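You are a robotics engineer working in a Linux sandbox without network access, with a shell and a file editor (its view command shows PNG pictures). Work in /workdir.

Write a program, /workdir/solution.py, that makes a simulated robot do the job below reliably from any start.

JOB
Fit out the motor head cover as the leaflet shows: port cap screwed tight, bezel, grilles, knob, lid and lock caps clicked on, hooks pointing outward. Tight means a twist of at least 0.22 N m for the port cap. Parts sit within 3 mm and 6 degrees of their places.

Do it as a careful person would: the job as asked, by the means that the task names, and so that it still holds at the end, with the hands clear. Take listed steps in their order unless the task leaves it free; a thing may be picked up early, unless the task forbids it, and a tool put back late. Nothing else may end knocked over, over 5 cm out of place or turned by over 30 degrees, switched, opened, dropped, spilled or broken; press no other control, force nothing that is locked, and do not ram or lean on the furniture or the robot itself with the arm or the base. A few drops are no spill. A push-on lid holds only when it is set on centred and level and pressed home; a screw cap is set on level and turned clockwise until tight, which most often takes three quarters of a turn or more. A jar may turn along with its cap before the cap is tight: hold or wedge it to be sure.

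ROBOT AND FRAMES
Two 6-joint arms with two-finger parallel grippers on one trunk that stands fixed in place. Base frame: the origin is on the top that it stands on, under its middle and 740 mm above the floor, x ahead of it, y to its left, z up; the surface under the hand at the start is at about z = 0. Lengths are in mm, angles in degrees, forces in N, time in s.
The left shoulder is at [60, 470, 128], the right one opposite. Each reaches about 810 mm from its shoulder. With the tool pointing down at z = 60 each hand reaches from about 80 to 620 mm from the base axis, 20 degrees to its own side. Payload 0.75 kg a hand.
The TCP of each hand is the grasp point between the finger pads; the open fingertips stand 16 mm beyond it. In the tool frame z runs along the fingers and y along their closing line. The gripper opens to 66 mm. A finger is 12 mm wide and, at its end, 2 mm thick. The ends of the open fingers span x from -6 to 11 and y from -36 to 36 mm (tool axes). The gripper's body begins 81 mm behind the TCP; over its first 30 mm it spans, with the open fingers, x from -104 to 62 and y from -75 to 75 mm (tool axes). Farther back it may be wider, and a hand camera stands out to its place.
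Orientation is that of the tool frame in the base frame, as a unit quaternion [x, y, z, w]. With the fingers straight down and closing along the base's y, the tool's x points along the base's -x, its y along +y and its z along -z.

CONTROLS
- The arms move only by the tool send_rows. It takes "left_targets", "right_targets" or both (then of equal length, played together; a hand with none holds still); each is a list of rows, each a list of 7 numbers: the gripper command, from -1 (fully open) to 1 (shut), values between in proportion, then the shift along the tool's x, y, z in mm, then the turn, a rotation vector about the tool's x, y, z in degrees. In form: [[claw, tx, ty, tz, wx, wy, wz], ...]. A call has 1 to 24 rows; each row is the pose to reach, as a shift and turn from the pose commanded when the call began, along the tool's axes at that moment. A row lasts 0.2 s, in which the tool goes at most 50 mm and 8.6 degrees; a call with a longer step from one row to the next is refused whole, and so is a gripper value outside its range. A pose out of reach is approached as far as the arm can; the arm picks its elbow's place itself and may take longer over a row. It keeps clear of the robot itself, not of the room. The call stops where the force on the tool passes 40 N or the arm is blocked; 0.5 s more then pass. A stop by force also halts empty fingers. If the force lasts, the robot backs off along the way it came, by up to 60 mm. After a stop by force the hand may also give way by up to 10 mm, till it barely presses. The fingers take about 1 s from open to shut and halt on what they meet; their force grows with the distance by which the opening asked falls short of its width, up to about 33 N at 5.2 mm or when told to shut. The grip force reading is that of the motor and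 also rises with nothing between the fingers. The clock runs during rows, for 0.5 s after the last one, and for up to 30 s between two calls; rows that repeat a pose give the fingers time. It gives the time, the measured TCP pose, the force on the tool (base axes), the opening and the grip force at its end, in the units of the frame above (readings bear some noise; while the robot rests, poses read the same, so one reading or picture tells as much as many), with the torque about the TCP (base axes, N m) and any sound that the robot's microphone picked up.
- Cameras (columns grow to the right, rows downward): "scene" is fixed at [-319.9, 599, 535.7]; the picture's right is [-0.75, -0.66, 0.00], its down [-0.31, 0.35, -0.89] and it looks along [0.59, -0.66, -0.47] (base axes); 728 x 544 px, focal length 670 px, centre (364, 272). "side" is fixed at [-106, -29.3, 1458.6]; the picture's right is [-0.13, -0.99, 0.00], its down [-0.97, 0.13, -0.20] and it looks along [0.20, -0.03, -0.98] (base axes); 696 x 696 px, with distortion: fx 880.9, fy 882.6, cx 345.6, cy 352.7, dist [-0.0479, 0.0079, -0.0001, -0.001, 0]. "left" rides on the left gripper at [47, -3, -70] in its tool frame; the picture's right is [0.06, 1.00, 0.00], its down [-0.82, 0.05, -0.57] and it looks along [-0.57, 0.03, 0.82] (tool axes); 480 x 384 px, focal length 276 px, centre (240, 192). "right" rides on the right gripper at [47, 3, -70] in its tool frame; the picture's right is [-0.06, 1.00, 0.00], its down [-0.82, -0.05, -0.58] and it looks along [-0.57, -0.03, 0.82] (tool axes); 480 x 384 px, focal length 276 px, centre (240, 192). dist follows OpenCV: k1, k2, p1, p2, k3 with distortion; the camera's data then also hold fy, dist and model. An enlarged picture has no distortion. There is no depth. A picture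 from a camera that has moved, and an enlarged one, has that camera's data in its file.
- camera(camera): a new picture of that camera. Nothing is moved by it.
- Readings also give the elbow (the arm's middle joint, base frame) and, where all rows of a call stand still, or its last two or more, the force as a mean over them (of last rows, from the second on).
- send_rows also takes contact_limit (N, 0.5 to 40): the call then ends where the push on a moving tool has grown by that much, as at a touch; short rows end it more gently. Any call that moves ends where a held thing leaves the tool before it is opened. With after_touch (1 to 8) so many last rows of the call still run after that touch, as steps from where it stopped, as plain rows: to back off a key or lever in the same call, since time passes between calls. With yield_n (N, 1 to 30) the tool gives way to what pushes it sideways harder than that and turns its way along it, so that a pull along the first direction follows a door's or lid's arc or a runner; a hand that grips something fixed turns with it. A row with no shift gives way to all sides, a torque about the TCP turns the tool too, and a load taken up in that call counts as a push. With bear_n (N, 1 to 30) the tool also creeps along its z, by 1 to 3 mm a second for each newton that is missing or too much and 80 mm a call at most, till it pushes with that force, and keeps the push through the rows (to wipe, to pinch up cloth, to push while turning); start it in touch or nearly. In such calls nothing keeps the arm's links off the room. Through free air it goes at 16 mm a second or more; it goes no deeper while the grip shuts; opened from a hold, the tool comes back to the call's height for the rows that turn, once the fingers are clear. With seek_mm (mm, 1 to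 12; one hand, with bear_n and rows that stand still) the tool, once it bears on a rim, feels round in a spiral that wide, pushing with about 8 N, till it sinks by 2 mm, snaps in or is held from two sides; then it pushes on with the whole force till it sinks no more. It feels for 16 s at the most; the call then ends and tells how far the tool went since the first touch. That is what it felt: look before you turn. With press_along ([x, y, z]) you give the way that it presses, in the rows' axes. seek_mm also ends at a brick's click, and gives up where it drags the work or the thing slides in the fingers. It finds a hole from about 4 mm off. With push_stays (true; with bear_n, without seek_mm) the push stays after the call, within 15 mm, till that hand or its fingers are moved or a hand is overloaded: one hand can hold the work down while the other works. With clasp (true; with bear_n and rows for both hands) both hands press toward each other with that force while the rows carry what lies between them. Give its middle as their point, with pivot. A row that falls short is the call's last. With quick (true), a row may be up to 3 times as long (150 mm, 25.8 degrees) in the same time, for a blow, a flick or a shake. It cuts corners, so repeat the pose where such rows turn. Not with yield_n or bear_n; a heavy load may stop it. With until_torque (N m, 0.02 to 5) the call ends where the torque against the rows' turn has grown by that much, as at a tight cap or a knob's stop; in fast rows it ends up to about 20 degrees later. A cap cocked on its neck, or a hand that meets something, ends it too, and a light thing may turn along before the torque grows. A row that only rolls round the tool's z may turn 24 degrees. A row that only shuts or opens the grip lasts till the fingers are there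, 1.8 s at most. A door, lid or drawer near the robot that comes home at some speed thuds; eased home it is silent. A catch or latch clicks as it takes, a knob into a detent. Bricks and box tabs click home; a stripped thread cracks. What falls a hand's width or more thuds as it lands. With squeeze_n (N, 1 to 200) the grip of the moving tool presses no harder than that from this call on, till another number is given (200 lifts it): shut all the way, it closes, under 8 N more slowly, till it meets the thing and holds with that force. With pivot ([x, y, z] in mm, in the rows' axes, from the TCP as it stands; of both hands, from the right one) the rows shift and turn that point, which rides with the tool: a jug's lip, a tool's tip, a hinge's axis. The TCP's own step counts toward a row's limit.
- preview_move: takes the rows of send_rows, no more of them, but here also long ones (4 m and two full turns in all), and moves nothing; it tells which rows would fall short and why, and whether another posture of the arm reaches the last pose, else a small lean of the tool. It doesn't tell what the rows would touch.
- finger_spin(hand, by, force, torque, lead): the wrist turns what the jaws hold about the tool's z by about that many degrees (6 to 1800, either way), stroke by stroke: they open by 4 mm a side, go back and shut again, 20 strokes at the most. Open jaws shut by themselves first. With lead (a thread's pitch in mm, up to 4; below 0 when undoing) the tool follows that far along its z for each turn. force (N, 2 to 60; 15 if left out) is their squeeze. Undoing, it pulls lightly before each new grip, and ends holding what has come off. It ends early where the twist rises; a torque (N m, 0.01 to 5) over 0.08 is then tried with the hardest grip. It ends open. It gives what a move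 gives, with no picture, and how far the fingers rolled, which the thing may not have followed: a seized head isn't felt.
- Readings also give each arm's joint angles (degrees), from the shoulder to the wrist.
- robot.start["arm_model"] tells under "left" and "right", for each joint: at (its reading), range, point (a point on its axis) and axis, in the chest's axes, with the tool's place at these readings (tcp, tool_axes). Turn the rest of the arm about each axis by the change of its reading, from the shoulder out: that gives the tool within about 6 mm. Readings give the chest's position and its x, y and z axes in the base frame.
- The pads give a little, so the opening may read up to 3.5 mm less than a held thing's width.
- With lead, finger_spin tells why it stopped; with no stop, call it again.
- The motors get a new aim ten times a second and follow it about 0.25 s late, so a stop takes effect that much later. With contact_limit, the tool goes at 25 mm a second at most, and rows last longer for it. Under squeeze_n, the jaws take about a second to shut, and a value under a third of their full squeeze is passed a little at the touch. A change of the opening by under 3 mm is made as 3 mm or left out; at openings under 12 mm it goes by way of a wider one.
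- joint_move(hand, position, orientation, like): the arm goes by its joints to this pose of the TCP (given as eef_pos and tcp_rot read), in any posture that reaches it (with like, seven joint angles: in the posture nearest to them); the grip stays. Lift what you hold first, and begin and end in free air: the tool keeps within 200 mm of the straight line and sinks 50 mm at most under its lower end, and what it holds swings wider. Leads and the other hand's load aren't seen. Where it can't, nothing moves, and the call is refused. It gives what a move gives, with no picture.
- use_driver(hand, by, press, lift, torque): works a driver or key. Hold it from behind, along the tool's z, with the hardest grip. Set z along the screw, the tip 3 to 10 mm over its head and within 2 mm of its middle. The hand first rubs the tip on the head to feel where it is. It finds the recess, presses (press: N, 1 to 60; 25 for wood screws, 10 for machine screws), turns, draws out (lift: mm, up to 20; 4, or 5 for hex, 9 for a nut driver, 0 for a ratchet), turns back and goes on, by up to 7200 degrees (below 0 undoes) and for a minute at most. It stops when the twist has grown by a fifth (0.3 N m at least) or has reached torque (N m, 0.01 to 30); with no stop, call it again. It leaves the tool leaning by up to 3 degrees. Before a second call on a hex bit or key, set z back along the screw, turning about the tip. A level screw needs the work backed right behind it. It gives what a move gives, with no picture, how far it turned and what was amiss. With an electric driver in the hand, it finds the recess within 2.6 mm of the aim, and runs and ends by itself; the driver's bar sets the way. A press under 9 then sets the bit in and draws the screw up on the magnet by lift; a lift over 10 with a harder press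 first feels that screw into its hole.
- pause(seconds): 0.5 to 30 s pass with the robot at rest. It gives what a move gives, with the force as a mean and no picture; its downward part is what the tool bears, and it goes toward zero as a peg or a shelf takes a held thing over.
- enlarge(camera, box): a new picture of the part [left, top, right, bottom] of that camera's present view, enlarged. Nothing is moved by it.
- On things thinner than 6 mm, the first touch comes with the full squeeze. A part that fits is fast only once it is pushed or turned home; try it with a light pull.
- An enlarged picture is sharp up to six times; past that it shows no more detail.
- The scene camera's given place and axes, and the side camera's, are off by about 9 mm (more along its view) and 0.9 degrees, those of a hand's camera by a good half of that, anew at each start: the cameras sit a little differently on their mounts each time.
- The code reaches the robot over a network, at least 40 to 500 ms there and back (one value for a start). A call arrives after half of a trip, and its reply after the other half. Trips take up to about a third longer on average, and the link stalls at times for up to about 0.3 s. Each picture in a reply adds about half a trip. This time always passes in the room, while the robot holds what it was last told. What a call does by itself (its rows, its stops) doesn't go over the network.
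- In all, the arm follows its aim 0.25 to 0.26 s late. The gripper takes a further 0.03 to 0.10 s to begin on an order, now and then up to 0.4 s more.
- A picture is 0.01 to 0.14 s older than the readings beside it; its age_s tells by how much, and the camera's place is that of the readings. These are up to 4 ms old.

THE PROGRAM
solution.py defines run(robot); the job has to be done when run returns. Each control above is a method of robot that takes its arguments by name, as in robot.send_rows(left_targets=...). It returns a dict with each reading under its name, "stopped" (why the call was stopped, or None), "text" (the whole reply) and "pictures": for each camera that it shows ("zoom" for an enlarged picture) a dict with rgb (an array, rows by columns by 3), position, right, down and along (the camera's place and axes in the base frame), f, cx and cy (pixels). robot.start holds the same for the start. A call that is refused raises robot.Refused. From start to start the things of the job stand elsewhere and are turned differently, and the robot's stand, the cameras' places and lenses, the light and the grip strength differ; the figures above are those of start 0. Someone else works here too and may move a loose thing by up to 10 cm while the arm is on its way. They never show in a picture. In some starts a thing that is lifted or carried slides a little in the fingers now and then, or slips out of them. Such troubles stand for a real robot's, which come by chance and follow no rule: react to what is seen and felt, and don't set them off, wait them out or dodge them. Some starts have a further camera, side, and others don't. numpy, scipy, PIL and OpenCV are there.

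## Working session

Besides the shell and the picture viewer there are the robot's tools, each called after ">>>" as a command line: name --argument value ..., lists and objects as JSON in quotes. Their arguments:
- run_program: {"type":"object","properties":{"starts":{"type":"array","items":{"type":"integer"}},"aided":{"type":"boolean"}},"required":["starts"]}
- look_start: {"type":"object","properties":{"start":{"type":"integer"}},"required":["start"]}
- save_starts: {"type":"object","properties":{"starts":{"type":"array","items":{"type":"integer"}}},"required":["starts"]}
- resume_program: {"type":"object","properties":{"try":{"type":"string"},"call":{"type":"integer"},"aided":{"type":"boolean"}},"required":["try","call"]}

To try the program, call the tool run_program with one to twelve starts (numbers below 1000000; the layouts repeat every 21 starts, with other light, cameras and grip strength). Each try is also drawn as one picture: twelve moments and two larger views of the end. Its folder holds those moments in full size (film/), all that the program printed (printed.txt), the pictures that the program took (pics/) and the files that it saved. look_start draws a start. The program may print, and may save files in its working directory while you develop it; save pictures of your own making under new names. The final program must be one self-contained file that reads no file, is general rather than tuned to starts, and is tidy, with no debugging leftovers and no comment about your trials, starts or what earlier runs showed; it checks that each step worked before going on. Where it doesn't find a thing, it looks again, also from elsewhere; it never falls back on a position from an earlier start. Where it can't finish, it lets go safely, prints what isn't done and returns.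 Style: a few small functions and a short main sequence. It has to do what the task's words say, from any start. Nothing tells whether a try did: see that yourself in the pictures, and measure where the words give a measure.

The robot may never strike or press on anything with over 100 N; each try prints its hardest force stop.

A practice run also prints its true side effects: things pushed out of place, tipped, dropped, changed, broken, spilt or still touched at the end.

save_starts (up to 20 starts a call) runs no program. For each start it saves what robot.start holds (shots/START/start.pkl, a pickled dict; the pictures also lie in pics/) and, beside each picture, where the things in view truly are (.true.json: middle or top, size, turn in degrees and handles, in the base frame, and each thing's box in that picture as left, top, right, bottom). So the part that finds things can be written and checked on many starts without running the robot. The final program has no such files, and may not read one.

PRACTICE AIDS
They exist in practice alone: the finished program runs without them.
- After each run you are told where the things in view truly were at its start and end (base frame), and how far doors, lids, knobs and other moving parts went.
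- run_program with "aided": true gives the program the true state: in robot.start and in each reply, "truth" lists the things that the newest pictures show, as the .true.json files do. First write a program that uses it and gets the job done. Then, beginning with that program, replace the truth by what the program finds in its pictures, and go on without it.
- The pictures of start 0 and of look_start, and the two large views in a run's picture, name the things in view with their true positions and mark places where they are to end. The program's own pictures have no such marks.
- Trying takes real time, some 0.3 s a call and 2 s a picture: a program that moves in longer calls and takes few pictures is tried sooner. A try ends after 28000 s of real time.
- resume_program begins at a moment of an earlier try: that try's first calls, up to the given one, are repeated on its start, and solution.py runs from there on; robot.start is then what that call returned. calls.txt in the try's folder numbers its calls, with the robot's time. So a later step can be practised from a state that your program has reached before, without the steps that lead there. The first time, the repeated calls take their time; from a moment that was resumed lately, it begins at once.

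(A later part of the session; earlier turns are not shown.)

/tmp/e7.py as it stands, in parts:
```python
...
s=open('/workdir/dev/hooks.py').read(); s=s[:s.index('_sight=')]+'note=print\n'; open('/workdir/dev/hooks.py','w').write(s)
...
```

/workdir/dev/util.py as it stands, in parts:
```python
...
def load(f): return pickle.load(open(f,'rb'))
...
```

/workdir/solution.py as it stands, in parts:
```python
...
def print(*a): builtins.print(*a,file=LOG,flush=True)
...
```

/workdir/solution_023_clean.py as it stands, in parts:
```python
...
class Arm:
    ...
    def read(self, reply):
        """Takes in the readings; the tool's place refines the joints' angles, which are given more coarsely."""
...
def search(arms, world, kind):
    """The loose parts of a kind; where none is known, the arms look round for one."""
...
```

>>> run_program --starts '[0,1,2,3,4,6,7,8,9,10]' --aided true

```text
start 0: the program ran to its end; ended at 1684 s after 887 calls; force stops 1, the hardest at 58 N; side effects: none; picture: runs/025_start0/film.png
truly, at the start (base frame, mm): red rocker switch middle [98.0, 34.0, 14.0], turned -77.0 degrees; green rocker switch middle [203.0, 176.0, 14.0], turned -89.0 degrees; pilot lens middle [257.0, 166.0, 12.0], turned -80.0 degrees; speed controller middle [164.0, 278.0, 16.0], turned -77.0 degrees; tool outlet middle [92.0, 270.0, 15.0], turned -79.0 degrees; port seal middle [204.0, -535.0, 5.0], turned -110.0 degrees; cover handle middle [424.0, 185.0, 30.0], turned -103.0 degrees; exhaust filter middle [150.0, -328.0, 10.0], turned -99.0 degrees; cord hook middle [432.0, -372.0, 21.0], turned 81.0 degrees; exhaust filter middle [49.0, -317.0, 10.0], turned -54.0 degrees; cord hook middle [426.0, -440.0, 21.0], turned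 -72.0 degrees; switch bezel middle [326.0, 213.0, 11.0], turned -92.0 degrees; speed knob middle [250.0, 208.0, 8.0], turned -115.0 degrees; outlet lid middle [143.0, 205.0, 7.0], turned -102.0 degrees; port cap middle [433.0, -503.0, 11.0], turned -72.0 degrees; exhaust grille middle [267.0, -345.0, 12.0], turned -72.0 degrees
truly, at the end (base frame, mm): red rocker switch middle [218.0, -37.0, 70.0], turned -90.0 degrees; green rocker switch middle [217.0, -65.0, 70.0], turned -90.0 degrees; pilot lens middle [217.0, -89.0, 68.0], turned -114.0 degrees; speed controller middle [217.0, -117.0, 72.0], turned -90.0 degrees; tool outlet middle [217.0, -155.0, 71.0], turned -90.0 degrees; port seal middle [435.0, -340.0, 5.0], turned 64.0 degrees; cover handle middle [309.0, 234.0, 12.0], turned -75.0 degrees; exhaust filter middle [342.0, -39.0, 66.0], turned -90.0 degrees; cord hook middle [436.0, -362.0, 13.0], turned 133.0 degrees; exhaust filter middle [341.0, -163.0, 66.0], turned -90.0 degrees; cord hook middle [290.0, 26.0, 77.0], turned 90.0 degrees; switch bezel middle [217.0, -100.0, 67.0], turned -90.0 degrees; speed knob middle [265.0, -42.0, 64.0], turned -129.0 degrees; outlet lid middle [216.0, -115.0, 86.0], turned -106.0 degrees; port cap middle [389.0, -101.0, 76.0], turned -1.0 degrees; exhaust grille middle [342.0, -39.0, 68.0], turned -90.0 degrees

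start 1: the program ran to its end; ended at 2770 s after 1362 calls; force stops 0; side effects: none; picture: runs/025_start1/film.png
truly, at the start (base frame, mm): red rocker switch middle [111.0, 64.0, 14.0], turned -124.0 degrees; green rocker switch middle [263.0, 131.0, 14.0], turned -80.0 degrees; pilot lens middle [283.0, 180.0, 12.0], turned -83.0 degrees; speed controller middle [115.0, 155.0, 16.0], turned -58.0 degrees; tool outlet middle [101.0, 309.0, 15.0], turned -86.0 degrees; port seal middle [231.0, -379.0, 5.0], turned -112.0 degrees; cover handle middle [449.0, 216.0, 30.0], turned -86.0 degrees; exhaust filter middle [133.0, -261.0, 10.0], turned -68.0 degrees; cord hook middle [464.0, -273.0, 21.0], turned 76.0 degrees; exhaust filter middle [210.0, -265.0, 10.0], turned -58.0 degrees; cord hook middle [468.0, -343.0, 21.0], turned -93.0 degrees; switch bezel middle [374.0, 252.0, 11.0], turned -94.0 degrees; speed knob middle [216.0, 133.0, 8.0], turned -87.0 degrees; outlet lid middle [214.0, 201.0, 7.0], turned -98.0 degrees; port cap middle [446.0, -450.0, 11.0], turned -111.0 degrees; exhaust grille middle [318.0, -270.0, 12.0], turned -106.0 degrees
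truly, at the end (base frame, mm): red rocker switch middle [267.0, 13.0, 70.0], turned -90.0 degrees; green rocker switch middle [383.0, 128.0, 10.0], turned 21.0 degrees; pilot lens middle [267.0, -39.0, 68.0], turned 90.0 degrees; speed controller middle [267.0, -67.0, 72.0], turned -90.0 degrees; tool outlet middle [267.0, -105.0, 71.0], turned -90.0 degrees; port seal middle [152.0, -66.0, 5.0], turned 64.0 degrees; cover handle middle [339.0, -50.0, 86.0], turned -90.0 degrees; exhaust filter middle [392.0, 12.0, 66.0], turned -90.0 degrees; cord hook middle [339.0, 76.0, 77.0], turned 90.0 degrees; exhaust filter middle [391.0, -113.0, 66.0], turned -90.0 degrees; cord hook middle [447.0, -434.0, 11.0], turned -83.0 degrees; switch bezel middle [267.0, -50.0, 67.0], turned -90.0 degrees; speed knob middle [267.0, -67.0, 86.0], turned -90.0 degrees; outlet lid middle [267.0, -105.0, 84.0], turned -166.0 degrees; port cap middle [496.0, -409.0, 11.0], turned 139.0 degrees; exhaust grille middle [391.0, 11.0, 68.0], turned -90.0 degrees

start 2: the program ran to its end; ended at 2012 s after 1076 calls; force stops 0; side effects: none; picture: runs/025_start2/film.png
truly, at the start (base frame, mm): red rocker switch middle [119.0, 150.0, 14.0], turned -120.0 degrees; green rocker switch middle [29.0, 141.0, 14.0], turned -91.0 degrees; pilot lens middle [184.0, 129.0, 12.0], turned -61.0 degrees; speed controller middle [37.0, 189.0, 16.0], turned -72.0 degrees; tool outlet middle [33.0, 269.0, 15.0], turned -81.0 degrees; port seal middle [10.0, -332.0, 5.0], turned -126.0 degrees; cover handle middle [362.0, 227.0, 30.0], turned -82.0 degrees; exhaust filter middle [37.0, -146.0, 10.0], turned -103.0 degrees; cord hook middle [452.0, -176.0, 21.0], turned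 66.0 degrees; exhaust filter middle [93.0, -323.0, 10.0], turned -123.0 degrees; cord hook middle [345.0, -280.0, 21.0], turned -119.0 degrees; switch bezel middle [282.0, 254.0, 11.0], turned -87.0 degrees; speed knob middle [101.0, 239.0, 8.0], turned -118.0 degrees; outlet lid middle [198.0, 314.0, 7.0], turned -96.0 degrees; port cap middle [269.0, -484.0, 11.0], turned -62.0 degrees; exhaust grille middle [222.0, -283.0, 12.0], turned -85.0 degrees
truly, at the end (base frame, mm): red rocker switch middle [168.0, 13.0, 70.0], turned -90.0 degrees; green rocker switch middle [-15.0, 103.0, 14.0], turned 169.0 degrees; pilot lens middle [168.0, -39.0, 68.0], turned -62.0 degrees; speed controller middle [168.0, -68.0, 72.0], turned -90.0 degrees; tool outlet middle [168.0, -106.0, 71.0], turned -90.0 degrees; port seal middle [284.0, -48.0, 61.0], turned -109.0 degrees; cover handle middle [390.0, 379.0, 30.0], turned 2.0 degrees; exhaust filter middle [292.0, 12.0, 66.0], turned -90.0 degrees; cord hook middle [240.0, -177.0, 77.0], turned -90.0 degrees; exhaust filter middle [292.0, -113.0, 66.0], turned -90.0 degrees; cord hook middle [240.0, 76.0, 77.0], turned 90.0 degrees; switch bezel middle [-138.0, 386.0, 11.0], turned 139.0 degrees; speed knob middle [168.0, -68.0, 86.0], turned -105.0 degrees; outlet lid middle [168.0, -106.0, 84.0], turned -107.0 degrees; port cap middle [340.0, -50.0, 76.0], turned 16.0 degrees; exhaust grille middle [292.0, 12.0, 68.0], turned -90.0 degrees

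start 3: the program crashed; ended at 1575 s after 830 calls; force stops 0; side effects: none; picture: runs/025_start3/film.png
truly, at the start (base frame, mm): red rocker switch middle [224.0, 254.0, 14.0], turned -68.0 degrees; green rocker switch middle [334.0, 241.0, 14.0], turned -83.0 degrees; pilot lens middle [278.0, 264.0, 12.0], turned -69.0 degrees; speed controller middle [135.0, 265.0, 16.0], turned -119.0 degrees; tool outlet middle [362.0, 484.0, 15.0], turned -127.0 degrees; port seal middle [173.0, -348.0, 5.0], turned -57.0 degrees; cover handle middle [467.0, 392.0, 30.0], turned -104.0 degrees; exhaust filter middle [163.0, -190.0, 10.0], turned -100.0 degrees; cord hook middle [460.0, -214.0, 21.0], turned 104.0 degrees; exhaust filter middle [232.0, -220.0, 10.0], turned -107.0 degrees; cord hook middle [568.0, -246.0, 21.0], turned -98.0 degrees; switch bezel middle [371.0, 360.0, 11.0], turned -92.0 degrees; speed knob middle [246.0, 338.0, 8.0], turned -85.0 degrees; outlet lid middle [190.0, 342.0, 7.0], turned -73.0 degrees; port cap middle [328.0, -359.0, 11.0], turned -93.0 degrees; exhaust grille middle [309.0, -188.0, 12.0], turned -94.0 degrees
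truly, at the end (base frame, mm): red rocker switch middle [258.0, 237.0, 14.0], turned -76.0 degrees; green rocker switch middle [267.0, 87.0, 70.0], turned -89.0 degrees; pilot lens middle [286.0, 281.0, 6.0], turned -26.0 degrees; speed controller middle [267.0, 35.0, 72.0], turned -89.0 degrees; tool outlet middle [268.0, -4.0, 71.0], turned -90.0 degrees; port seal middle [439.0, 53.0, 60.0], turned 34.0 degrees; cover handle middle [376.0, 73.0, 105.0], turned -89.0 degrees; exhaust filter middle [261.0, -112.0, 14.0], turned -101.0 degrees; cord hook middle [460.0, -214.0, 21.0], turned 104.0 degrees; exhaust filter middle [390.0, 115.0, 66.0], turned -89.0 degrees; cord hook middle [568.0, -246.0, 21.0], turned -98.0 degrees; switch bezel middle [267.0, 51.0, 67.0], turned -90.0 degrees; speed knob middle [267.0, 35.0, 86.0], turned -105.0 degrees; outlet lid middle [268.0, -4.0, 84.0], turned -48.0 degrees; port cap middle [439.0, 53.0, 76.0], turned -52.0 degrees; exhaust grille middle [292.0, -162.0, 12.0], turned -123.0 degrees
ine 203, in _run_module_as_main
  File "<frozen runpy>", line 88, in _run_code
  File "solution.py", line 1765, in run
    try: _run(Spy(robot))
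         ~~~~^^^^^^^^^^^^
  File "solution.py", line 1711, in run
    persist(arms, world, fit_part, seat)
    ~~~~~~~^^^^^^^^^^^^^^^^^^^^^^^^^^^^^
  File "solution.py", line 1795, in persist
    try: _persist(arms,world,step,*a); print('RESULT ok',a[0].kind.name,DATA['dropped'])
         ~~~~~~~~^^^^^^^^^^^^^^^^^^^^
  File "solution.py", line 1696, in persist
    return step(arms, world, *arguments)
  File "solution.py", line 1784, in fit_part
    try: return _fit_part(arms,world,seat)
                ~~~~~~~~~^^^^^^^^^^^^^^^^^
  File "solution.py", line 1625, in fit_part
    hold, place = bring(arms, world, seat)
                  ~~~~~^^^^^^^^^^^^^^^^^^^
  File "solution.py", line 1597, in bring
    things = search(arms, world, seat.kind)
  File "solution.py", line 1758, in g
    DATA['tag']=tag(*a); return f(*a,**k)
                                ~^^^^^^^^
  File "solution.py", line 1175, in search
    find_fallen(arms, world, kind, world.falls[kind])
    ~~~~~~~~~~~^^^^^^^^^^^^^^^^^^^^^^^^^^^^^^^^^^^^^^
  File "solution.py", line 1164, in find_fallen
    thing = find(world, kind, look_at(arms, world, spot), True)
  File "solution.py", line 1094, in find
    guesses = [guess for picture in pictures for guess in guesses_in(picture, world, kind, fallen)]
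                                                          ~~~~~~~~~~^^^^^^^^^^^^^^^^^^^^^^^^^^^^^^
  File "solution.py", line 1038, in guesses_in
    for score, pose in sorted(slide(picture, kind, pixels, rest), key=lambda guess: -guess[0])[:3]:
                       ~~~~~~^^^^^^^^^^^^^^^^^^^^^^^^^^^^^^^^^^^^^^^^^^^^^^^^^^^^^^^^^^^^^^^^^
  File "solution.py", line 1025, in slide
    scores = np.tensordot(sample(grain, pixels[:, None] + template), np.c_[np.cos(angles), np.sin(angles)])
                          ~~~~~~^^^^^^^^^^^^^^^^^^^^^^^^^^^^^^^^^^^
  File "solution.py", line 407, in sample
    return cv2.remap(image, np.asarray(pixels, 'f4'), None, cv2.INTER_LINEAR, borderMode=cv2.BORDER_REPLICATE)
           ~~~~~~~~~^^^^^^^^^^^^^^^^^^^^^^^^^^^^^^^^^^^^^^^^^^^^^^^^^^^^^^^^^^^^^^^^^^^^^^^^^^^^^^^^^^^^^^^^^^
cv2.error: OpenCV(4.12.0) /io/opencv/modules/imgproc/src/imgwarp.cpp:1703: error: (-215:Assertion failed) !_map1.empty() in function 'remap'

start 4: the program ran to its end; ended at 2782 s after 1249 calls; force stops 0; side effects: none; picture: runs/025_start4/film.png
truly, at the start (base frame, mm): red rocker switch middle [112.0, 133.0, 14.0], turned -121.0 degrees; green rocker switch middle [154.0, 285.0, 14.0], turned -83.0 degrees; pilot lens middle [157.0, 185.0, 12.0], turned -98.0 degrees; speed controller middle [104.0, 271.0, 16.0], turned -67.0 degrees; tool outlet middle [288.0, 502.0, 15.0], turned -89.0 degrees; port seal middle [130.0, -267.0, 5.0], turned -50.0 degrees; cover handle middle [478.0, 387.0, 30.0], turned -90.0 degrees; exhaust filter middle [248.0, -154.0, 10.0], turned -67.0 degrees; cord hook middle [527.0, -123.0, 21.0], turned 58.0 degrees; exhaust filter middle [156.0, -164.0, 10.0], turned -103.0 degrees; cord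 hook middle [486.0, -248.0, 21.0], turned -87.0 degrees; switch bezel middle [370.0, 375.0, 11.0], turned -93.0 degrees; speed knob middle [346.0, 243.0, 8.0], turned -86.0 degrees; outlet lid middle [212.0, 415.0, 7.0], turned -102.0 degrees; port cap middle [464.0, -356.0, 11.0], turned -63.0 degrees; exhaust grille middle [320.0, -174.0, 12.0], turned -84.0 degrees
truly, at the end (base frame, mm): red rocker switch middle [267.0, 114.0, 70.0], turned -89.0 degrees; green rocker switch middle [156.0, 306.0, 14.0], turned -13.0 degrees; pilot lens middle [157.0, 185.0, 12.0], turned -98.0 degrees; speed controller middle [268.0, 35.0, 72.0], turned -89.0 degrees; tool outlet middle [269.0, -3.0, 71.0], turned -89.0 degrees; port seal middle [440.0, 55.0, 61.0], turned 17.0 degrees; cover handle middle [340.0, 54.0, 86.0], turned -89.0 degrees; exhaust filter middle [391.0, 116.0, 66.0], turned -89.0 degrees; cord hook middle [342.0, -73.0, 77.0], turned -89.0 degrees; exhaust filter middle [393.0, -8.0, 66.0], turned 91.0 degrees; cord hook middle [483.0, -248.0, 21.0], turned -87.0 degrees; switch bezel middle [268.0, 52.0, 67.0], turned -89.0 degrees; speed knob middle [268.0, 35.0, 86.0], turned -104.0 degrees; outlet lid middle [269.0, -3.0, 84.0], turned 73.0 degrees; port cap middle [397.0, -177.0, 11.0], turned 59.0 degrees; exhaust grille middle [393.0, -8.0, 68.0], turned -89.0 degrees

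start 6: the program ran to its end; ended at 2137 s after 1090 calls; force stops 0; side effects: none; picture: runs/025_start6/film.png
truly, at the start (base frame, mm): red rocker switch middle [100.0, 76.0, 14.0], turned -86.0 degrees; green rocker switch middle [185.0, 223.0, 14.0], turned -116.0 degrees; pilot lens middle [315.0, 205.0, 12.0], turned -86.0 degrees; speed controller middle [214.0, 275.0, 16.0], turned -97.0 degrees; tool outlet middle [123.0, 227.0, 15.0], turned -113.0 degrees; port seal middle [228.0, -468.0, 5.0], turned -85.0 degrees; cover handle middle [488.0, 252.0, 30.0], turned -77.0 degrees; exhaust filter middle [194.0, -255.0, 10.0], turned -89.0 degrees; cord hook middle [475.0, -277.0, 21.0], turned 83.0 degrees; exhaust filter middle [173.0, -344.0, 10.0], turned -117.0 degrees; cord hook middle [514.0, -377.0, 21.0], turned -64.0 degrees; switch bezel middle [374.0, 263.0, 11.0], turned -83.0 degrees; speed knob middle [282.0, 247.0, 8.0], turned -98.0 degrees; outlet lid middle [185.0, 160.0, 7.0], turned -51.0 degrees; port cap middle [383.0, -438.0, 11.0], turned -63.0 degrees; exhaust grille middle [324.0, -294.0, 12.0], turned -95.0 degrees
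truly, at the end (base frame, mm): red rocker switch middle [263.0, 12.0, 73.0], turned -90.0 degrees; green rocker switch middle [263.0, -15.0, 73.0], turned -90.0 degrees; pilot lens middle [265.0, -40.0, 68.0], turned -22.0 degrees; speed controller middle [265.0, -68.0, 72.0], turned 90.0 degrees; tool outlet middle [265.0, -105.0, 71.0], turned 90.0 degrees; port seal middle [403.0, -235.0, 5.0], turned -8.0 degrees; cover handle middle [336.0, -51.0, 86.0], turned -90.0 degrees; exhaust filter middle [389.0, 11.0, 66.0], turned -90.0 degrees; cord hook middle [337.0, 76.0, 77.0], turned 90.0 degrees; exhaust filter middle [388.0, -113.0, 66.0], turned -90.0 degrees; cord hook middle [336.0, -177.0, 77.0], turned -90.0 degrees; switch bezel middle [294.0, -50.0, 81.0], turned -88.0 degrees; speed knob middle [265.0, -68.0, 86.0], turned 105.0 degrees; outlet lid middle [265.0, -105.0, 84.0], turned 109.0 degrees; port cap middle [437.0, -51.0, 76.0], turned -15.0 degrees; exhaust grille middle [389.0, 11.0, 68.0], turned -90.0 degrees

start 7: the program ran to its end; ended at 1868 s after 1007 calls; force stops 0; side effects: none; picture: runs/025_start7/film.png
truly, at the start (base frame, mm): red rocker switch middle [122.0, 126.0, 14.0], turned -87.0 degrees; green rocker switch middle [247.0, 276.0, 14.0], turned -89.0 degrees; pilot lens middle [394.0, 126.0, 12.0], turned -94.0 degrees; speed controller middle [163.0, 228.0, 16.0], turned -61.0 degrees; tool outlet middle [118.0, 308.0, 15.0], turned -112.0 degrees; port seal middle [263.0, -464.0, 5.0], turned -60.0 degrees; cover handle middle [479.0, 239.0, 30.0], turned -92.0 degrees; exhaust filter middle [98.0, -173.0, 10.0], turned -68.0 degrees; cord hook middle [447.0, -302.0, 21.0],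 turned 93.0 degrees; exhaust filter middle [183.0, -342.0, 10.0], turned -100.0 degrees; cord hook middle [389.0, -435.0, 21.0], turned -58.0 degrees; switch bezel middle [398.0, 285.0, 11.0], turned -78.0 degrees; speed knob middle [283.0, 215.0, 8.0], turned -84.0 degrees; outlet lid middle [221.0, 178.0, 7.0], turned -108.0 degrees; port cap middle [497.0, -440.0, 11.0], turned -97.0 degrees; exhaust grille middle [327.0, -268.0, 12.0], turned -76.0 degrees
truly, at the end (base frame, mm): red rocker switch middle [268.0, 12.0, 70.0], turned -91.0 degrees; green rocker switch middle [268.0, -16.0, 70.0], turned -90.0 degrees; pilot lens middle [268.0, -40.0, 68.0], turned -140.0 degrees; speed controller middle [268.0, -68.0, 72.0], turned -91.0 degrees; tool outlet middle [147.0, 239.0, 18.0], turned -113.0 degrees; port seal middle [315.0, -431.0, 5.0], turned -55.0 degrees; cover handle middle [340.0, -52.0, 86.0], turned -90.0 degrees; exhaust filter middle [392.0, 10.0, 66.0], turned -90.0 degrees; cord hook middle [115.0, -94.0, 17.0], turned 81.0 degrees; exhaust filter middle [391.0, -114.0, 66.0], turned -90.0 degrees; cord hook middle [340.0, 75.0, 77.0], turned 89.0 degrees; switch bezel middle [268.0, -51.0, 67.0], turned -90.0 degrees; speed knob middle [268.0, -68.0, 86.0], turned -105.0 degrees; outlet lid middle [221.0, 178.0, 7.0], turned -108.0 degrees; port cap middle [440.0, -52.0, 76.0], turned -31.0 degrees; exhaust grille middle [392.0, 10.0, 68.0], turned -91.0 degrees

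start 8: the program ran to its end; ended at 2267 s after 1195 calls; force stops 0; side effects: none; picture: runs/025_start8/film.png
truly, at the start (base frame, mm): red rocker switch middle [365.0, 166.0, 14.0], turned -74.0 degrees; green rocker switch middle [196.0, 241.0, 14.0], turned -116.0 degrees; pilot lens middle [305.0, 199.0, 12.0], turned -86.0 degrees; speed controller middle [91.0, 174.0, 16.0], turned -99.0 degrees; tool outlet middle [132.0, 242.0, 15.0], turned -84.0 degrees; port seal middle [221.0, -422.0, 5.0], turned -81.0 degrees; cover handle middle [439.0, 260.0, 30.0], turned -86.0 degrees; exhaust filter middle [152.0, -272.0, 10.0], turned -99.0 degrees; cord hook middle [479.0, -249.0, 21.0], turned 78.0 degrees; exhaust filter middle [233.0, -247.0, 10.0], turned -98.0 degrees; cord hook middle [487.0, -408.0, 21.0], turned -121.0 degrees; switch bezel middle [375.0, 278.0, 11.0], turned -94.0 degrees; speed knob middle [250.0, 215.0, 8.0], turned -128.0 degrees; outlet lid middle [215.0, 324.0, 7.0], turned -122.0 degrees; port cap middle [385.0, -480.0, 11.0], turned -64.0 degrees; exhaust grille middle [332.0, -294.0, 12.0], turned -96.0 degrees
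truly, at the end (base frame, mm): red rocker switch middle [268.0, 12.0, 70.0], turned -91.0 degrees; green rocker switch middle [267.0, -16.0, 70.0], turned -91.0 degrees; pilot lens middle [267.0, -40.0, 68.0], turned -133.0 degrees; speed controller middle [267.0, -68.0, 72.0], turned 89.0 degrees; tool outlet middle [266.0, -106.0, 71.0], turned -91.0 degrees; port seal middle [439.0, -53.0, 60.0], turned 100.0 degrees; cover handle middle [339.0, -52.0, 86.0], turned -91.0 degrees; exhaust filter middle [392.0, 9.0, 66.0], turned -91.0 degrees; cord hook middle [396.0, -266.0, 11.0], turned 121.0 degrees; exhaust filter middle [390.0, -115.0, 66.0], turned -91.0 degrees; cord hook middle [341.0, 75.0, 77.0], turned 89.0 degrees; switch bezel middle [267.0, -51.0, 67.0], turned -91.0 degrees; speed knob middle [267.0, -68.0, 86.0], turned -121.0 degrees; outlet lid middle [266.0, -106.0, 84.0], turned -24.0 degrees; port cap middle [439.0, -53.0, 76.0], turned -22.0 degrees; exhaust grille middle [392.0, 9.0, 68.0], turned -91.0 degrees

start 9: the program ran to its end; ended at 2602 s after 1268 calls; force stops 0; side effects: none; picture: runs/025_start9/film.png
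truly, at the start (base frame, mm): red rocker switch middle [155.0, 81.0, 14.0], turned -54.0 degrees; green rocker switch middle [94.0, 80.0, 14.0], turned -128.0 degrees; pilot lens middle [258.0, 121.0, 12.0], turned -121.0 degrees; speed controller middle [118.0, 170.0, 16.0], turned -94.0 degrees; tool outlet middle [283.0, 319.0, 15.0], turned -122.0 degrees; port seal middle [221.0, -517.0, 5.0], turned -59.0 degrees; cover handle middle [585.0, 160.0, 30.0], turned -83.0 degrees; exhaust filter middle [176.0, -314.0, 10.0], turned -87.0 degrees; cord hook middle [459.0, -370.0, 21.0], turned 120.0 degrees; exhaust filter middle [99.0, -313.0, 10.0], turned -108.0 degrees; cord hook middle [405.0, -477.0, 21.0], turned -107.0 degrees; switch bezel middle [451.0, 204.0, 11.0], turned -80.0 degrees; speed knob middle [342.0, 136.0, 8.0], turned -66.0 degrees; outlet lid middle [225.0, 169.0, 7.0], turned -77.0 degrees; port cap middle [494.0, -523.0, 11.0], turned -71.0 degrees; exhaust grille middle [337.0, -355.0, 12.0], turned -92.0 degrees
truly, at the end (base frame, mm): red rocker switch middle [168.0, 92.0, 10.0], turned 85.0 degrees; green rocker switch middle [59.0, 93.0, 14.0], turned -114.0 degrees; pilot lens middle [268.0, -90.0, 68.0], turned -120.0 degrees; speed controller middle [268.0, -118.0, 72.0], turned 90.0 degrees; tool outlet middle [268.0, -155.0, 71.0], turned -90.0 degrees; port seal middle [440.0, -101.0, 61.0], turned 109.0 degrees; cover handle middle [470.0, 104.0, 12.0], turned -49.0 degrees; exhaust filter middle [391.0, -39.0, 66.0], turned -90.0 degrees; cord hook middle [339.0, -211.0, 71.0], turned -90.0 degrees; exhaust filter middle [391.0, -163.0, 66.0], turned -90.0 degrees; cord hook middle [339.0, 25.0, 77.0], turned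 90.0 degrees; switch bezel middle [337.0, -44.0, 68.0], turned -95.0 degrees; speed knob middle [268.0, -118.0, 86.0], turned -90.0 degrees; outlet lid middle [268.0, -155.0, 84.0], turned -99.0 degrees; port cap middle [132.0, -88.0, 11.0], turned -161.0 degrees; exhaust grille middle [392.0, -39.0, 68.0], turned -90.0 degrees

start 10: the program ran to its end; ended at 2596 s after 1233 calls; force stops 2, the hardest at 65 N; side effects: none; picture: runs/025_start10/film.png
truly, at the start (base frame, mm): red rocker switch middle [172.0, 131.0, 14.0], turned -70.0 degrees; green rocker switch middle [249.0, 180.0, 14.0], turned -101.0 degrees; pilot lens middle [257.0, 126.0, 12.0], turned -79.0 degrees; speed controller middle [237.0, 271.0, 16.0], turned -109.0 degrees; tool outlet middle [128.0, 228.0, 15.0], turned -116.0 degrees; port seal middle [118.0, -331.0, 5.0], turned -90.0 degrees; cover handle middle [484.0, 289.0, 30.0], turned -70.0 degrees; exhaust filter middle [198.0, -246.0, 10.0], turned -87.0 degrees; cord hook middle [456.0, -243.0, 21.0], turned 126.0 degrees; exhaust filter middle [274.0, -340.0, 10.0], turned -106.0 degrees; cord hook middle [527.0, -394.0, 21.0], turned -91.0 degrees; switch bezel middle [385.0, 231.0, 11.0], turned -102.0 degrees; speed knob middle [301.0, 256.0, 8.0], turned -56.0 degrees; outlet lid middle [263.0, 335.0, 7.0], turned -102.0 degrees; port cap middle [410.0, -493.0, 11.0], turned -65.0 degrees; exhaust grille middle [322.0, -254.0, 12.0], turned -77.0 degrees
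truly, at the end (base frame, mm): red rocker switch middle [268.0, 12.0, 70.0], turned -91.0 degrees; green rocker switch middle [257.0, 240.0, 10.0], turned 172.0 degrees; pilot lens middle [267.0, -40.0, 68.0], turned 160.0 degrees; speed controller middle [267.0, -69.0, 72.0], turned 89.0 degrees; tool outlet middle [266.0, -106.0, 71.0], turned -91.0 degrees; port seal middle [439.0, -54.0, 61.0], turned 58.0 degrees; cover handle middle [378.0, 220.0, 12.0], turned 54.0 degrees; exhaust filter middle [391.0, 8.0, 66.0], turned -91.0 degrees; cord hook middle [337.0, -179.0, 77.0], turned -91.0 degrees; exhaust filter middle [390.0, -116.0, 66.0], turned -91.0 degrees; cord hook middle [341.0, 74.0, 77.0], turned 89.0 degrees; switch bezel middle [267.0, -51.0, 67.0], turned -91.0 degrees; speed knob middle [267.0, -69.0, 86.0], turned -91.0 degrees; outlet lid middle [266.0, -106.0, 84.0], turned -137.0 degrees; port cap middle [439.0, -54.0, 76.0], turned 9.0 degrees; exhaust grille middle [392.0, 8.0, 68.0], turned -91.0 degrees
```

```bash
cd /workdir && cp solution_023_clean.py solution.py && cat > dev/dr.py <<'E'
import sys,re,glob
# one line per injected drop
ok=n=0
for f in sorted(glob.glob(f'/workdir/runs/{sys.argv[1]}*/log.txt'.replace('_','_start'))):
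    for b,res,name,dropped in re.findall(r'(?s)(.*?)RESULT (\w+) ([a-z ]+) (True|False)',open(f).read()):
        if dropped=='False' and res=='ok': continue
        o=[]; n+=dropped=='True'; ok+=res=='ok'
        for l in b.split('\n'):
            v=[[float(x) for x in a.split()] for a in re.findall(r'\[([-\d. e+]+)\]',l)]
            if l.startswith('DROP'): o.append('D(%d,%d,%d)'%tuple(v[0]))
            elif ' fallen ' in l: o.append('%d:%s(%d,%d,%d)t%d'%(v[0][0],re.search(r'0(\.\d\d)',l).group(1),*v[1],__import__('math').degrees(__import__('math').acos(max(-1,min(1,v[2][2]))))))
            elif l.startswith('TROUBLE') and 'dropped' not in l: o.append('!'+' '.join(l.split()[-2:])[:14])
            elif l.startswith('==') and o: o.append('R'+l.split('lean ')[1].split()[0] if 'RELAY' in l else 'P')
        if len(sys.argv)<3 or res==sys.argv[2]: print(f.split('/')[3][9:],name[:7],res.upper(),*o[:int(sys.argv[3]) if len(sys.argv)>3 else 9])
print(ok,'of',n)
E
python3 dev/dr.py 025 fail; python3 dev/dr.py 025 ok 4 | cut -c1-90
```

```text
0 seal FAIL D(151,-195,84) 115:.63(145,-240,4)t180 124:.62(145,-240,4)t180 !be reached
0 knob FAIL D(-53,12,102) 538:.47(-2,117,62)t84 549:.52(0,117,59)t90 !be reached
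0 lid FAIL D(-73,-48,104) 571:.00(-191,-7,5)t171 621:.00(0,0,7)t0 671:.00(0,0,7)t0 !be found
0 handle FAIL D(82,101,110) 695:.44(74,156,20)t108 706:.36(74,156,20)t108 R95 !the handle R110 !has moved R80 !the handle
0 hook FAIL !fell short R110 !fell short R110 !fell short R110 !fell short R110 !fell short
1 seal FAIL D(93,-31,92) 116:.68(79,-80,66)t163 125:.72(79,-80,66)t161 R142 R52 !it was 155:.06(-100,-22,60)t155 205:.73(-187,-15,4)t180 !be reached
1 port ca FAIL D(159,-259,68) 227:.40(155,-359,8)t180 236:.43(155,-358,9)t180 R142 !it was 249:.36(155,-359,8)t180 258:.44(155,-358,9)t180 R142 !it was
1 green s FAIL !it was P D(-25,148,108) 506:.12(42,178,9)t91 557:.25(42,178,9)t90 608:.25(42,178,9)t91 !be found
1 hook FAIL D(122,-288,36) 1207:.50(151,-305,10)t90 R52 !the hook R90 R52 !the hook R52 !the hook
10 green s FAIL D(-70,105,113) 473:.22(-76,289,9)t92 482:.20(-76,289,9)t90 531:.24(81,-172,0)t88 581:.24(81,-169,2)t108 !be found
10 handle FAIL D(144,337,104) 994:.43(98,342,11)t90 1003:.43(98,343,11)t90 R52 !measured one P !it was 1036:.44(54,361,11)t90 1045:.42(54,360,11)t90
2 seal FAIL D(102,0,88) 116:.66(44,2,60)t180 125:.68(44,2,60)t180 !be reached
2 grille FAIL D(53,-74,93) 308:.52(96,-177,11)t0 317:.57(95,-177,10)t0 !be reached
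2 green s FAIL D(-202,176,106) 362:.38(-211,191,7)t180 R142 !fell short R142 R115 !fell short R110 !fell short
2 bezel FAIL D(6,95,119) 490:.35(122,146,17)t137 499:.25(74,175,5)t161 508:.42(57,160,34)t28 P !not seated P !it was 572:.17(63,133,92)t117
2 handle FAIL D(-2,1,92) 766:.33(42,11,91)t88 775:.27(58,11,71)t16 825:.30(42,13,91)t88 R90 R52 !fell short !fell short !fell short
3 filter FAIL !be reached
3 grille FAIL !be reached
3 red swi FAIL D(-86,114,77) 433:.14(-82,186,13)t90 484:.16(-82,186,13)t90 535:.17(-82,186,13)t90 !be found
3 lens FAIL !it was P !the fingers P !it was P !has moved P !has moved
4 port ca FAIL D(-30,-92,91) 174:.39(61,-227,9)t180 183:.51(60,-226,10)t180 R142 !it was 198:.40(62,-228,9)t180 207:.47(60,-226,9)t180 R142 !it was
4 green s FAIL D(-161,189,118) 553:.24(-183,256,13)t90 562:.19(-184,256,13)t91 !fell short !fell short !fell short !fell short !fell short
4 lens FAIL !fell short !fell short !fell short !fell short !fell short !fell short
4 lock ca FAIL !fell short R0 !fell short R0 !fell short R0 P !fell short P
4 lock ca FAIL !fell short P !fell short P !fell short P !it was !fell short !fell short
4 hook FAIL !fell short R5 !fell short R5 !fell short R5 !fell short R5 !fell short
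6 seal FAIL D(117,-179,90) 117:.73(62,-184,4)t180 126:.73(62,-184,4)t180 !be reached
6 bezel FAIL !it was P D(-74,-1,92) 721:.38(-60,0,79)t141 R180 !measured one R180 !it was 742:.50(-45,0,80)t90
7 seal FAIL D(31,-331,74) 118:.68(-25,-380,2)t180 127:.70(-25,-380,3)t180 !be reached
7 outlet FAIL !the fingers R0 !it was P D(-212,219,111) 538:.34(-234,301,13)t180 547:.39(-234,301,14)t180 R142 !fell short
7 hook FAIL !be reached
8 grille FAIL D(31,-258,106) 306:.56(-47,-302,10)t0 315:.51(-46,-302,10)t0 P !it was 326:.44(-37,60,82)t168 337:.39(-23,265,25)t84 346:.26(108,346,24)t80 395:.55(-118,-311,-2)t96
8 hook FAIL D(106,-185,27) 1042:.47(142,-162,10)t90 1051:.46(142,-162,10)t89 R90 R52 !the hook R52 !the hook R105
9 port ca FAIL D(99,3,91) 151:.44(184,-102,9)t180 160:.46(184,-102,10)t180 R142 !it was 175:.44(184,-102,9)t180 184:.52(184,-102,10)t180 R142 !it was
9 grille FAIL D(59,-112,96) 434:.26(53,-240,13)t58 443:.36(82,-257,11)t180 !be reached
9 red swi FAIL D(-80,68,79) 466:.38(-175,175,6)t171 477:.21(-175,171,9)t90 528:.21(-175,171,9)t90 579:.21(-175,171,9)t90 !be found
9 green s FAIL D(-84,49,79) 601:.31(-283,195,14)t83 612:.20(-281,193,13)t90 662:.03(-240,-658,9)t32 713:.22(-89,-966,11)t135 718:.21(-58,-1007,14)t81 718:.00(0,0,13)t0 !be found
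9 bezel FAIL D(-62,6,105) 912:.56(-1,56,67)t0 921:.57(-1,56,67)t0 !be reached
9 handle FAIL D(-81,124,95) 1024:.43(62,119,29)t180 1033:.29(129,204,11)t90 1042:.42(129,204,10)t90 !be reached
56 of 86
0 grille OK D(26,-167,131) 267:.66(20,-209,11)t0 276:.67(20,-209,11)t0 P
0 outlet OK D(-181,287,28) 424:.30(-195,351,14)t0 433:.31(-195,351,14)t0 R20
0 bezel OK D(38,295,108) 493:.55(41,314,10)t0 P
0 hook OK D(1,316,19) P !it was 821:.49(151,-268,17)t70
1 red swi OK D(-215,104,76) 440:.37(-229,112,12)t0 P
1 lens OK D(-46,145,102) 629:.55(-15,221,11)t180 638:.54(-15,221,10)t180 R142
1 outlet OK D(-219,208,34) 733:.41(-222,267,14)t0 742:.40(-222,267,14)t0 P
1 bezel OK D(34,304,69) 785:.60(42,307,10)t0 R10 P
1 lid OK D(-126,251,70) 870:.64(-80,289,6)t180 879:.66(-80,289,5)t180 R142
1 lock ca OK D(45,-133,142) 1013:.54(54,-217,8)t91 1022:.60(55,-217,9)t90 R0
1 hook OK D(121,-231,87) 1142:.45(122,-232,20)t0 P !it was
10 port ca OK D(154,-291,62) 155:.29(166,-397,10)t0 164:.39(166,-397,10)t0 P
10 grille OK D(59,24,114) 311:.68(44,-31,75)t18 320:.70(44,-31,76)t18 P
10 grille OK D(64,-152,99) 365:.47(41,-255,10)t180 374:.50(41,-255,10)t180 R142
10 lens OK D(-82,174,92) 604:.57(-138,139,5)t90 613:.57(-138,139,5)t89 R90
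10 control OK D(-72,-17,88) 691:.50(-51,23,62)t151 700:.50(-51,23,62)t150 R142
10 bezel OK D(47,280,86) 884:.62(50,281,10)t0 P
10 knob OK D(-36,304,48) 928:.59(-37,305,7)t0 P
10 hook OK !fell short P !fell short P
2 hook OK D(210,-132,70) 900:.45(220,-112,15)t60 P !it was
3 port ca OK D(-8,-395,61) 169:.38(-15,-396,10)t0 R0 P
3 filter OK D(-11,-111,98) 291:.45(-87,-166,-1)t171 300:.57(-77,-165,13)t171 R0
3 grille OK D(-92,-178,44) 362:.52(-47,-212,11)t0 371:.54(-47,-212,10)t0 R5
3 control OK D(-136,73,113) 641:.38(-142,124,12)t90 650:.41(-142,124,12)t90 R52
3 bezel OK D(28,309,70) 734:.49(43,319,9)t0 P
4 filter OK D(-74,-107,98) 328:.63(-130,-151,9)t180 337:.65(-131,-151,9)t180 R142
4 red swi OK D(-73,63,80) 491:.31(-70,63,72)t75 R52 !fell short
4 outlet OK D(47,306,134) 677:.43(89,312,14)t0 686:.44(89,312,14)t0 R0
4 bezel OK D(29,325,52) 748:.56(28,326,9)t0 P
4 knob OK D(6,192,91) 790:.55(10,196,7)t0 P
4 lid OK D(-74,-55,104) 834:.63(4,-7,62)t180 845:.62(4,-7,62)t180 R142
4 hook OK !fell short P D(113,-236,75) 1198:.43(142,-288,20)t0
6 filter OK D(-154,-279,50) 251:.65(-167,-293,9)t180 R142 !fell short
6 grille OK D(-31,-359,90) 364:.57(-40,-347,10)t0 P
6 lens OK D(-27,254,107) 453:.60(-133,159,-1)t81 462:.57(-124,164,5)t91 R90
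6 control OK D(-71,-6,95) 540:.34(0,38,70)t90 549:.38(0,38,70)t90 R52
6 outlet OK D(-75,-47,97) 610:.32(-175,-57,18)t90 619:.40(-175,-57,18)t90 R100
6 knob OK D(-30,213,144) 765:.55(-37,277,7)t0 774:.59(-37,277,7)t0 P
6 lid OK D(-113,150,130) 825:.52(-260,125,4)t0 834:.59(-258,125,6)t0 P
6 lock ca OK D(-165,68,135) 908:.68(-129,34,64)t180 917:.68(-129,33,64)t180 R10
7 port ca OK D(182,-229,65) 148:.39(171,-313,9)t0 157:.40(171,-313,9)t0 P
7 grille OK D(-31,-317,90) 327:.54(11,-305,10)t0 336:.54(11,-305,10)t0 P
7 red swi OK D(-216,176,59) 379:.35(-200,174,12)t0 P
7 bezel OK D(-72,0,85) 704:.52(-59,8,75)t24 P
7 hook OK D(119,-153,107) 858:.40(95,-186,5)t90 867:.40(96,-186,5)t90 P
8 control OK D(-243,206,94) 478:.35(-226,250,12)t90 487:.41(-226,250,12)t89 R110
8 bezel OK D(-47,229,72) 586:.42(11,278,10)t0 595:.47(11,278,10)t0 P
8 knob OK D(-71,211,74) 639:.48(-83,266,7)t0 648:.52(-83,266,7)t0 P
8 lid OK D(-92,295,144) 694:.44(-71,491,1)t0 703:.51(-73,483,6)t0 P
8 handle OK D(56,75,109) 747:.27(91,89,75)t23 756:.34(91,88,76)t23 R10
8 lock ca OK D(52,-222,116) 820:.58(50,-220,7)t0 R0 P
8 lock ca OK D(-3,-82,101) 884:.52(-52,-99,65)t90 893:.53(-52,-99,65)t88 R120
8 hook OK D(123,-85,107) 987:.46(111,-149,15)t50 996:.47(111,-149,15)t50 P
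9 grille OK D(68,-102,110) 380:.58(54,-175,27)t8 389:.62(54,-175,27)t8 P
9 control OK D(-85,107,107) 764:.37(-189,148,9)t127 773:.47(-190,148,10)t125 R115
9 lid OK D(-53,136,135) 970:.53(-69,195,6)t0 979:.48(-69,195,6)t0 P
56 of 86
```

```bash
cd /workdir; grep -n -m3 -B3 -A2 "SHORT" runs/025_start4/log.txt | cut -c1-330; echo; grep -h "SHORT" runs/025_start*/log.txt | sed 's/[0-9.]\+/N/g' | sort | uniq -c | sort -rn | head -5 | cut -c1-400; grep -h "measured one" runs/025_start*/log.txt | grep TROUBLE | cut -c1-250
```

```text
240-    opening 18.9 20.0
241-    fits 0.40 [0. 0. 0. 0. 0. 0.]
242-   [499] held [-0.08 -0.67 -0.06  0.17 -0.06 -0.31]
243:  [501] SHORT ["left hand out of reach, approached as far as the arm can: row 4 (row 4: the arm can't take that pose from this posture; short by 20.0 mm and 0.0 degrees)"]
244-TROUBLE a move fell short
245-    fits 0.25 0.23 [-0.02 -0.06 -0.62  0.05  3.03 -0.27]
--
274-TROUBLE dropped
275-   [553] fallen green switch 0.24 [-183.96  256.43   13.34] [-1.    0.   -0.01]
276-   [562] fallen green switch 0.19 [-184.03  256.28   13.3 ] [-1.   -0.   -0.02]
277:  [604] SHORT ["right hand out of reach, approached as far as the arm can: row 18 (row 18: the arm would meet the robot's body; short by 31.0 mm and 1.0 degrees)"]
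278-TROUBLE a move fell short
279:  [606] SHORT ['right hand out of reach, approached as far as the arm can: row 5 (row 5: joint 5 at its end (1 is at the shoulder); short by 4.0 mm and 0.0 degrees)']
280-TROUBLE a move fell short
281-  [608] SHORT ['right hand out of reach, approached as far as the arm can: row 2 (row 2: joint 5 at its end (1 is at the shoulder); short by 8.0 mm and 0.0 degrees)']

     16   [N] SHORT ['left hand out of reach, approached as far as the arm can: row N (row N: joint N, N at its end (N is at the shoulder); short by N mm and N degrees)']
     15   [N] SHORT ['right hand out of reach, approached as far as the arm can: row N (row N: joint N at its end (N is at the shoulder); short by N mm and N degrees)']
     15   [N] SHORT ['left hand out of reach, approached as far as the arm can: row N (row N: joint N, N, N at its end (N is at the shoulder); short by N mm and N degrees)']
     15   [N] SHORT ["left hand out of reach, approached as far as the arm can: row N (row N: the arm can't take that pose from this posture; short by N mm and N degrees)"]
      7   [N] SHORT ['left hand out of reach, approached as far as the arm can: row N (row N: joint N at its end (N is at the shoulder); short by N mm and N degrees)']
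TROUBLE stopped in row 6 (left hand): the force on the tool passed its limit at 58 N (the readings are from after the stop); the commanded pose is now the measured one
TROUBLE stopped in row 6 (left hand): the force on the tool passed its limit at 65 N (the readings are from after the stop); the commanded pose is now the measured one
TROUBLE stopped in row 6 (left hand): the force on the tool passed its limit at 62 N (the readings are from after the stop); the commanded pose is now the measured one
TROUBLE stopped in row 1 (right hand): the held thing left the tool; the commanded pose is now the measured one
```

```bash
cd /workdir && python3 - <<'E'
import glob,re
for f in sorted(glob.glob('runs/025_start*/log.txt')):
    L=open(f).read().split('\n'); last=None; head=''; prev=''
    for i,l in enumerate(L):
        if l.startswith('=='): head=l[3:40]
        if 'SHORT' in l or ('stopped' in l and 'TROUBLE' not in l):
            m=re.search(r'\[(\d+)\].*?(left|right).*?(row \d+: [^;]*|limit at \d+|held thing)',l); n=int(m.group(1))
            if last is None or n-last>4: print(f[14:-8],n,m.group(2),m.group(3)[:40],'|',head,'|',re.sub(r'\s+',' ',L[i-1])[:40])
            last=n
E
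python3 - <<'E'
import pickle
d=pickle.load(open('/workdir/shots/0/start.pkl','rb'))
m=d['arm_model']['right']; print([j['range'] for j in (m['joints'] if 'joints' in m else m)] if 'joints' in m else m.keys())
E
```

```text
0 762 left limit at 58 | handle left lean 52 open 29 cost inf  |  [761] held [-0.01 0.06 -0.03 0.08 0. 0.
0 846 right row 21: the arm can't take that pose fro | hook right lean 110 open 23 cost inf  | == hook right lean 110 open 23 cost inf 
10 1017 left limit at 65 | handle left lean 52 open 29 cost inf  |  [1016] held [ 0.07 -0.03 0. -0.05 -0.02
10 1059 left limit at 62 | handle left lean 52 open 29 cost inf  |  [1058] held [-0.09 0.07 0.05 0.09 0.01 
10 1108 left row 19: joint 4 at its end (1 is at the  | handle left lean 0 open 46 cost 44 RE | == handle left lean 0 open 46 cost 44 RE
10 1197 left row 1: joint 4, 5 at its end (1 is at th | hook right lean 0 open 37 cost 14  22 | RESULT ok hook False
10 1204 left row 1: joint 4, 5 at its end (1 is at th | hook right lean 0 open 37 cost 14  22 | TROUBLE a move fell short
10 1211 left row 1: joint 4, 5 at its end (1 is at th | hook right lean 0 open 37 cost 14  22 | TROUBLE a move fell short
10 1218 left row 1: joint 4, 5 at its end (1 is at th | hook right lean 0 open 37 cost 14  22 | TROUBLE a move fell short
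10 1225 left row 1: joint 4, 5 at its end (1 is at th | hook right lean 0 open 37 cost 14  22 | TROUBLE a move fell short
10 1232 left row 1: joint 4, 5 at its end (1 is at th | hook right lean 0 open 37 cost 14  22 | TROUBLE a move fell short
2 363 left row 19: the arm would meet the robot's b | green switch left lean 142 open 35 co | == green switch left lean 142 open 35 co
2 385 left row 3: the arm can't take that pose from | green switch left lean 115 open 42 co | == green switch left lean 115 open 42 co
2 640 left row 5: the arm would meet the robot's bo | bezel right lean 5 open 66 cost 7  11 |  [632] fallen bezel 0.34 [-400.05 428.34
2 696 left row 12: the arm would meet the robot's b | bezel right lean 5 open 66 cost 7  11 |  [650] fallen bezel 0.00 [ 0. 0. 10.5] [
2 857 left row 5: the arm can't take that pose from | handle left lean 52 open 29 cost inf  |  [856] held [-0.05 0.08 0.04 0.03 -0.05 
4 501 left row 4: the arm can't take that pose from | red switch left lean 52 open 35 cost  |  [499] held [-0.08 -0.67 -0.06 0.17 -0.0
4 604 right row 18: the arm would meet the robot's b | green switch left lean 0 open 50 cost |  [562] fallen green switch 0.19 [-184.03
4 856 left row 2: the arm can't take that pose from | lid left lean 142 open 54 cost inf RE |  [854] held [-0.1 0.36 0.11 -0.02 0.03 0
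4 970 left row 14: joint 5, 6 at its end (1 is at t | lid right lean 5 open 61 cost 3  1997 | == lid right lean 5 open 61 cost 3 1997
4 1049 left row 13: joint 4, 5, 6 at its end (1 is a | lock cap right lean 0 open 42 cost in | == lock cap right lean 0 open 42 cost in
4 1074 left row 4: joint 4, 6 at its end (1 is at th | lock cap left lean 10 open 42 cost 11 | == lock cap left lean 10 open 42 cost 11
4 1159 left row 5: joint 4, 5, 6 at its end (1 is at | lock cap right lean 10 open 42 cost 1 |  found port cap 0.49 [ 57.05 -227.14 1.5
4 1238 left row 4: joint 4, 6 at its end (1 is at th | hook right lean 5 open 44 cost 15  26 | RESULT ok hook True
6 261 right row 2: the arm can't take that pose from | filter right lean 142 open 54 cost in |  [259] held [ 0.29 -0.49 0.06 0.28 -0.41
6 728 right held thing | bezel right lean 180 open 59 cost inf |  down [ 5.2 -1.03 0.5 ] [-0.33 0.51 -0.0
7 557 left row 6: the arm can't take that pose from | outlet left lean 142 open 51 cost inf |  [555] held [ 0.27 0.41 -0.07 -0.19 -0.7
8 514 left row 6: joint 5 at its end (1 is at the s | controller left lean 52 open 43 cost  |  [513] held [-0.12 0.69 -0.03 0.04 0.09 
dict_keys(['at', 'range', 'point', 'axis', 'slides', 'tcp', 'tool_axes'])
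```

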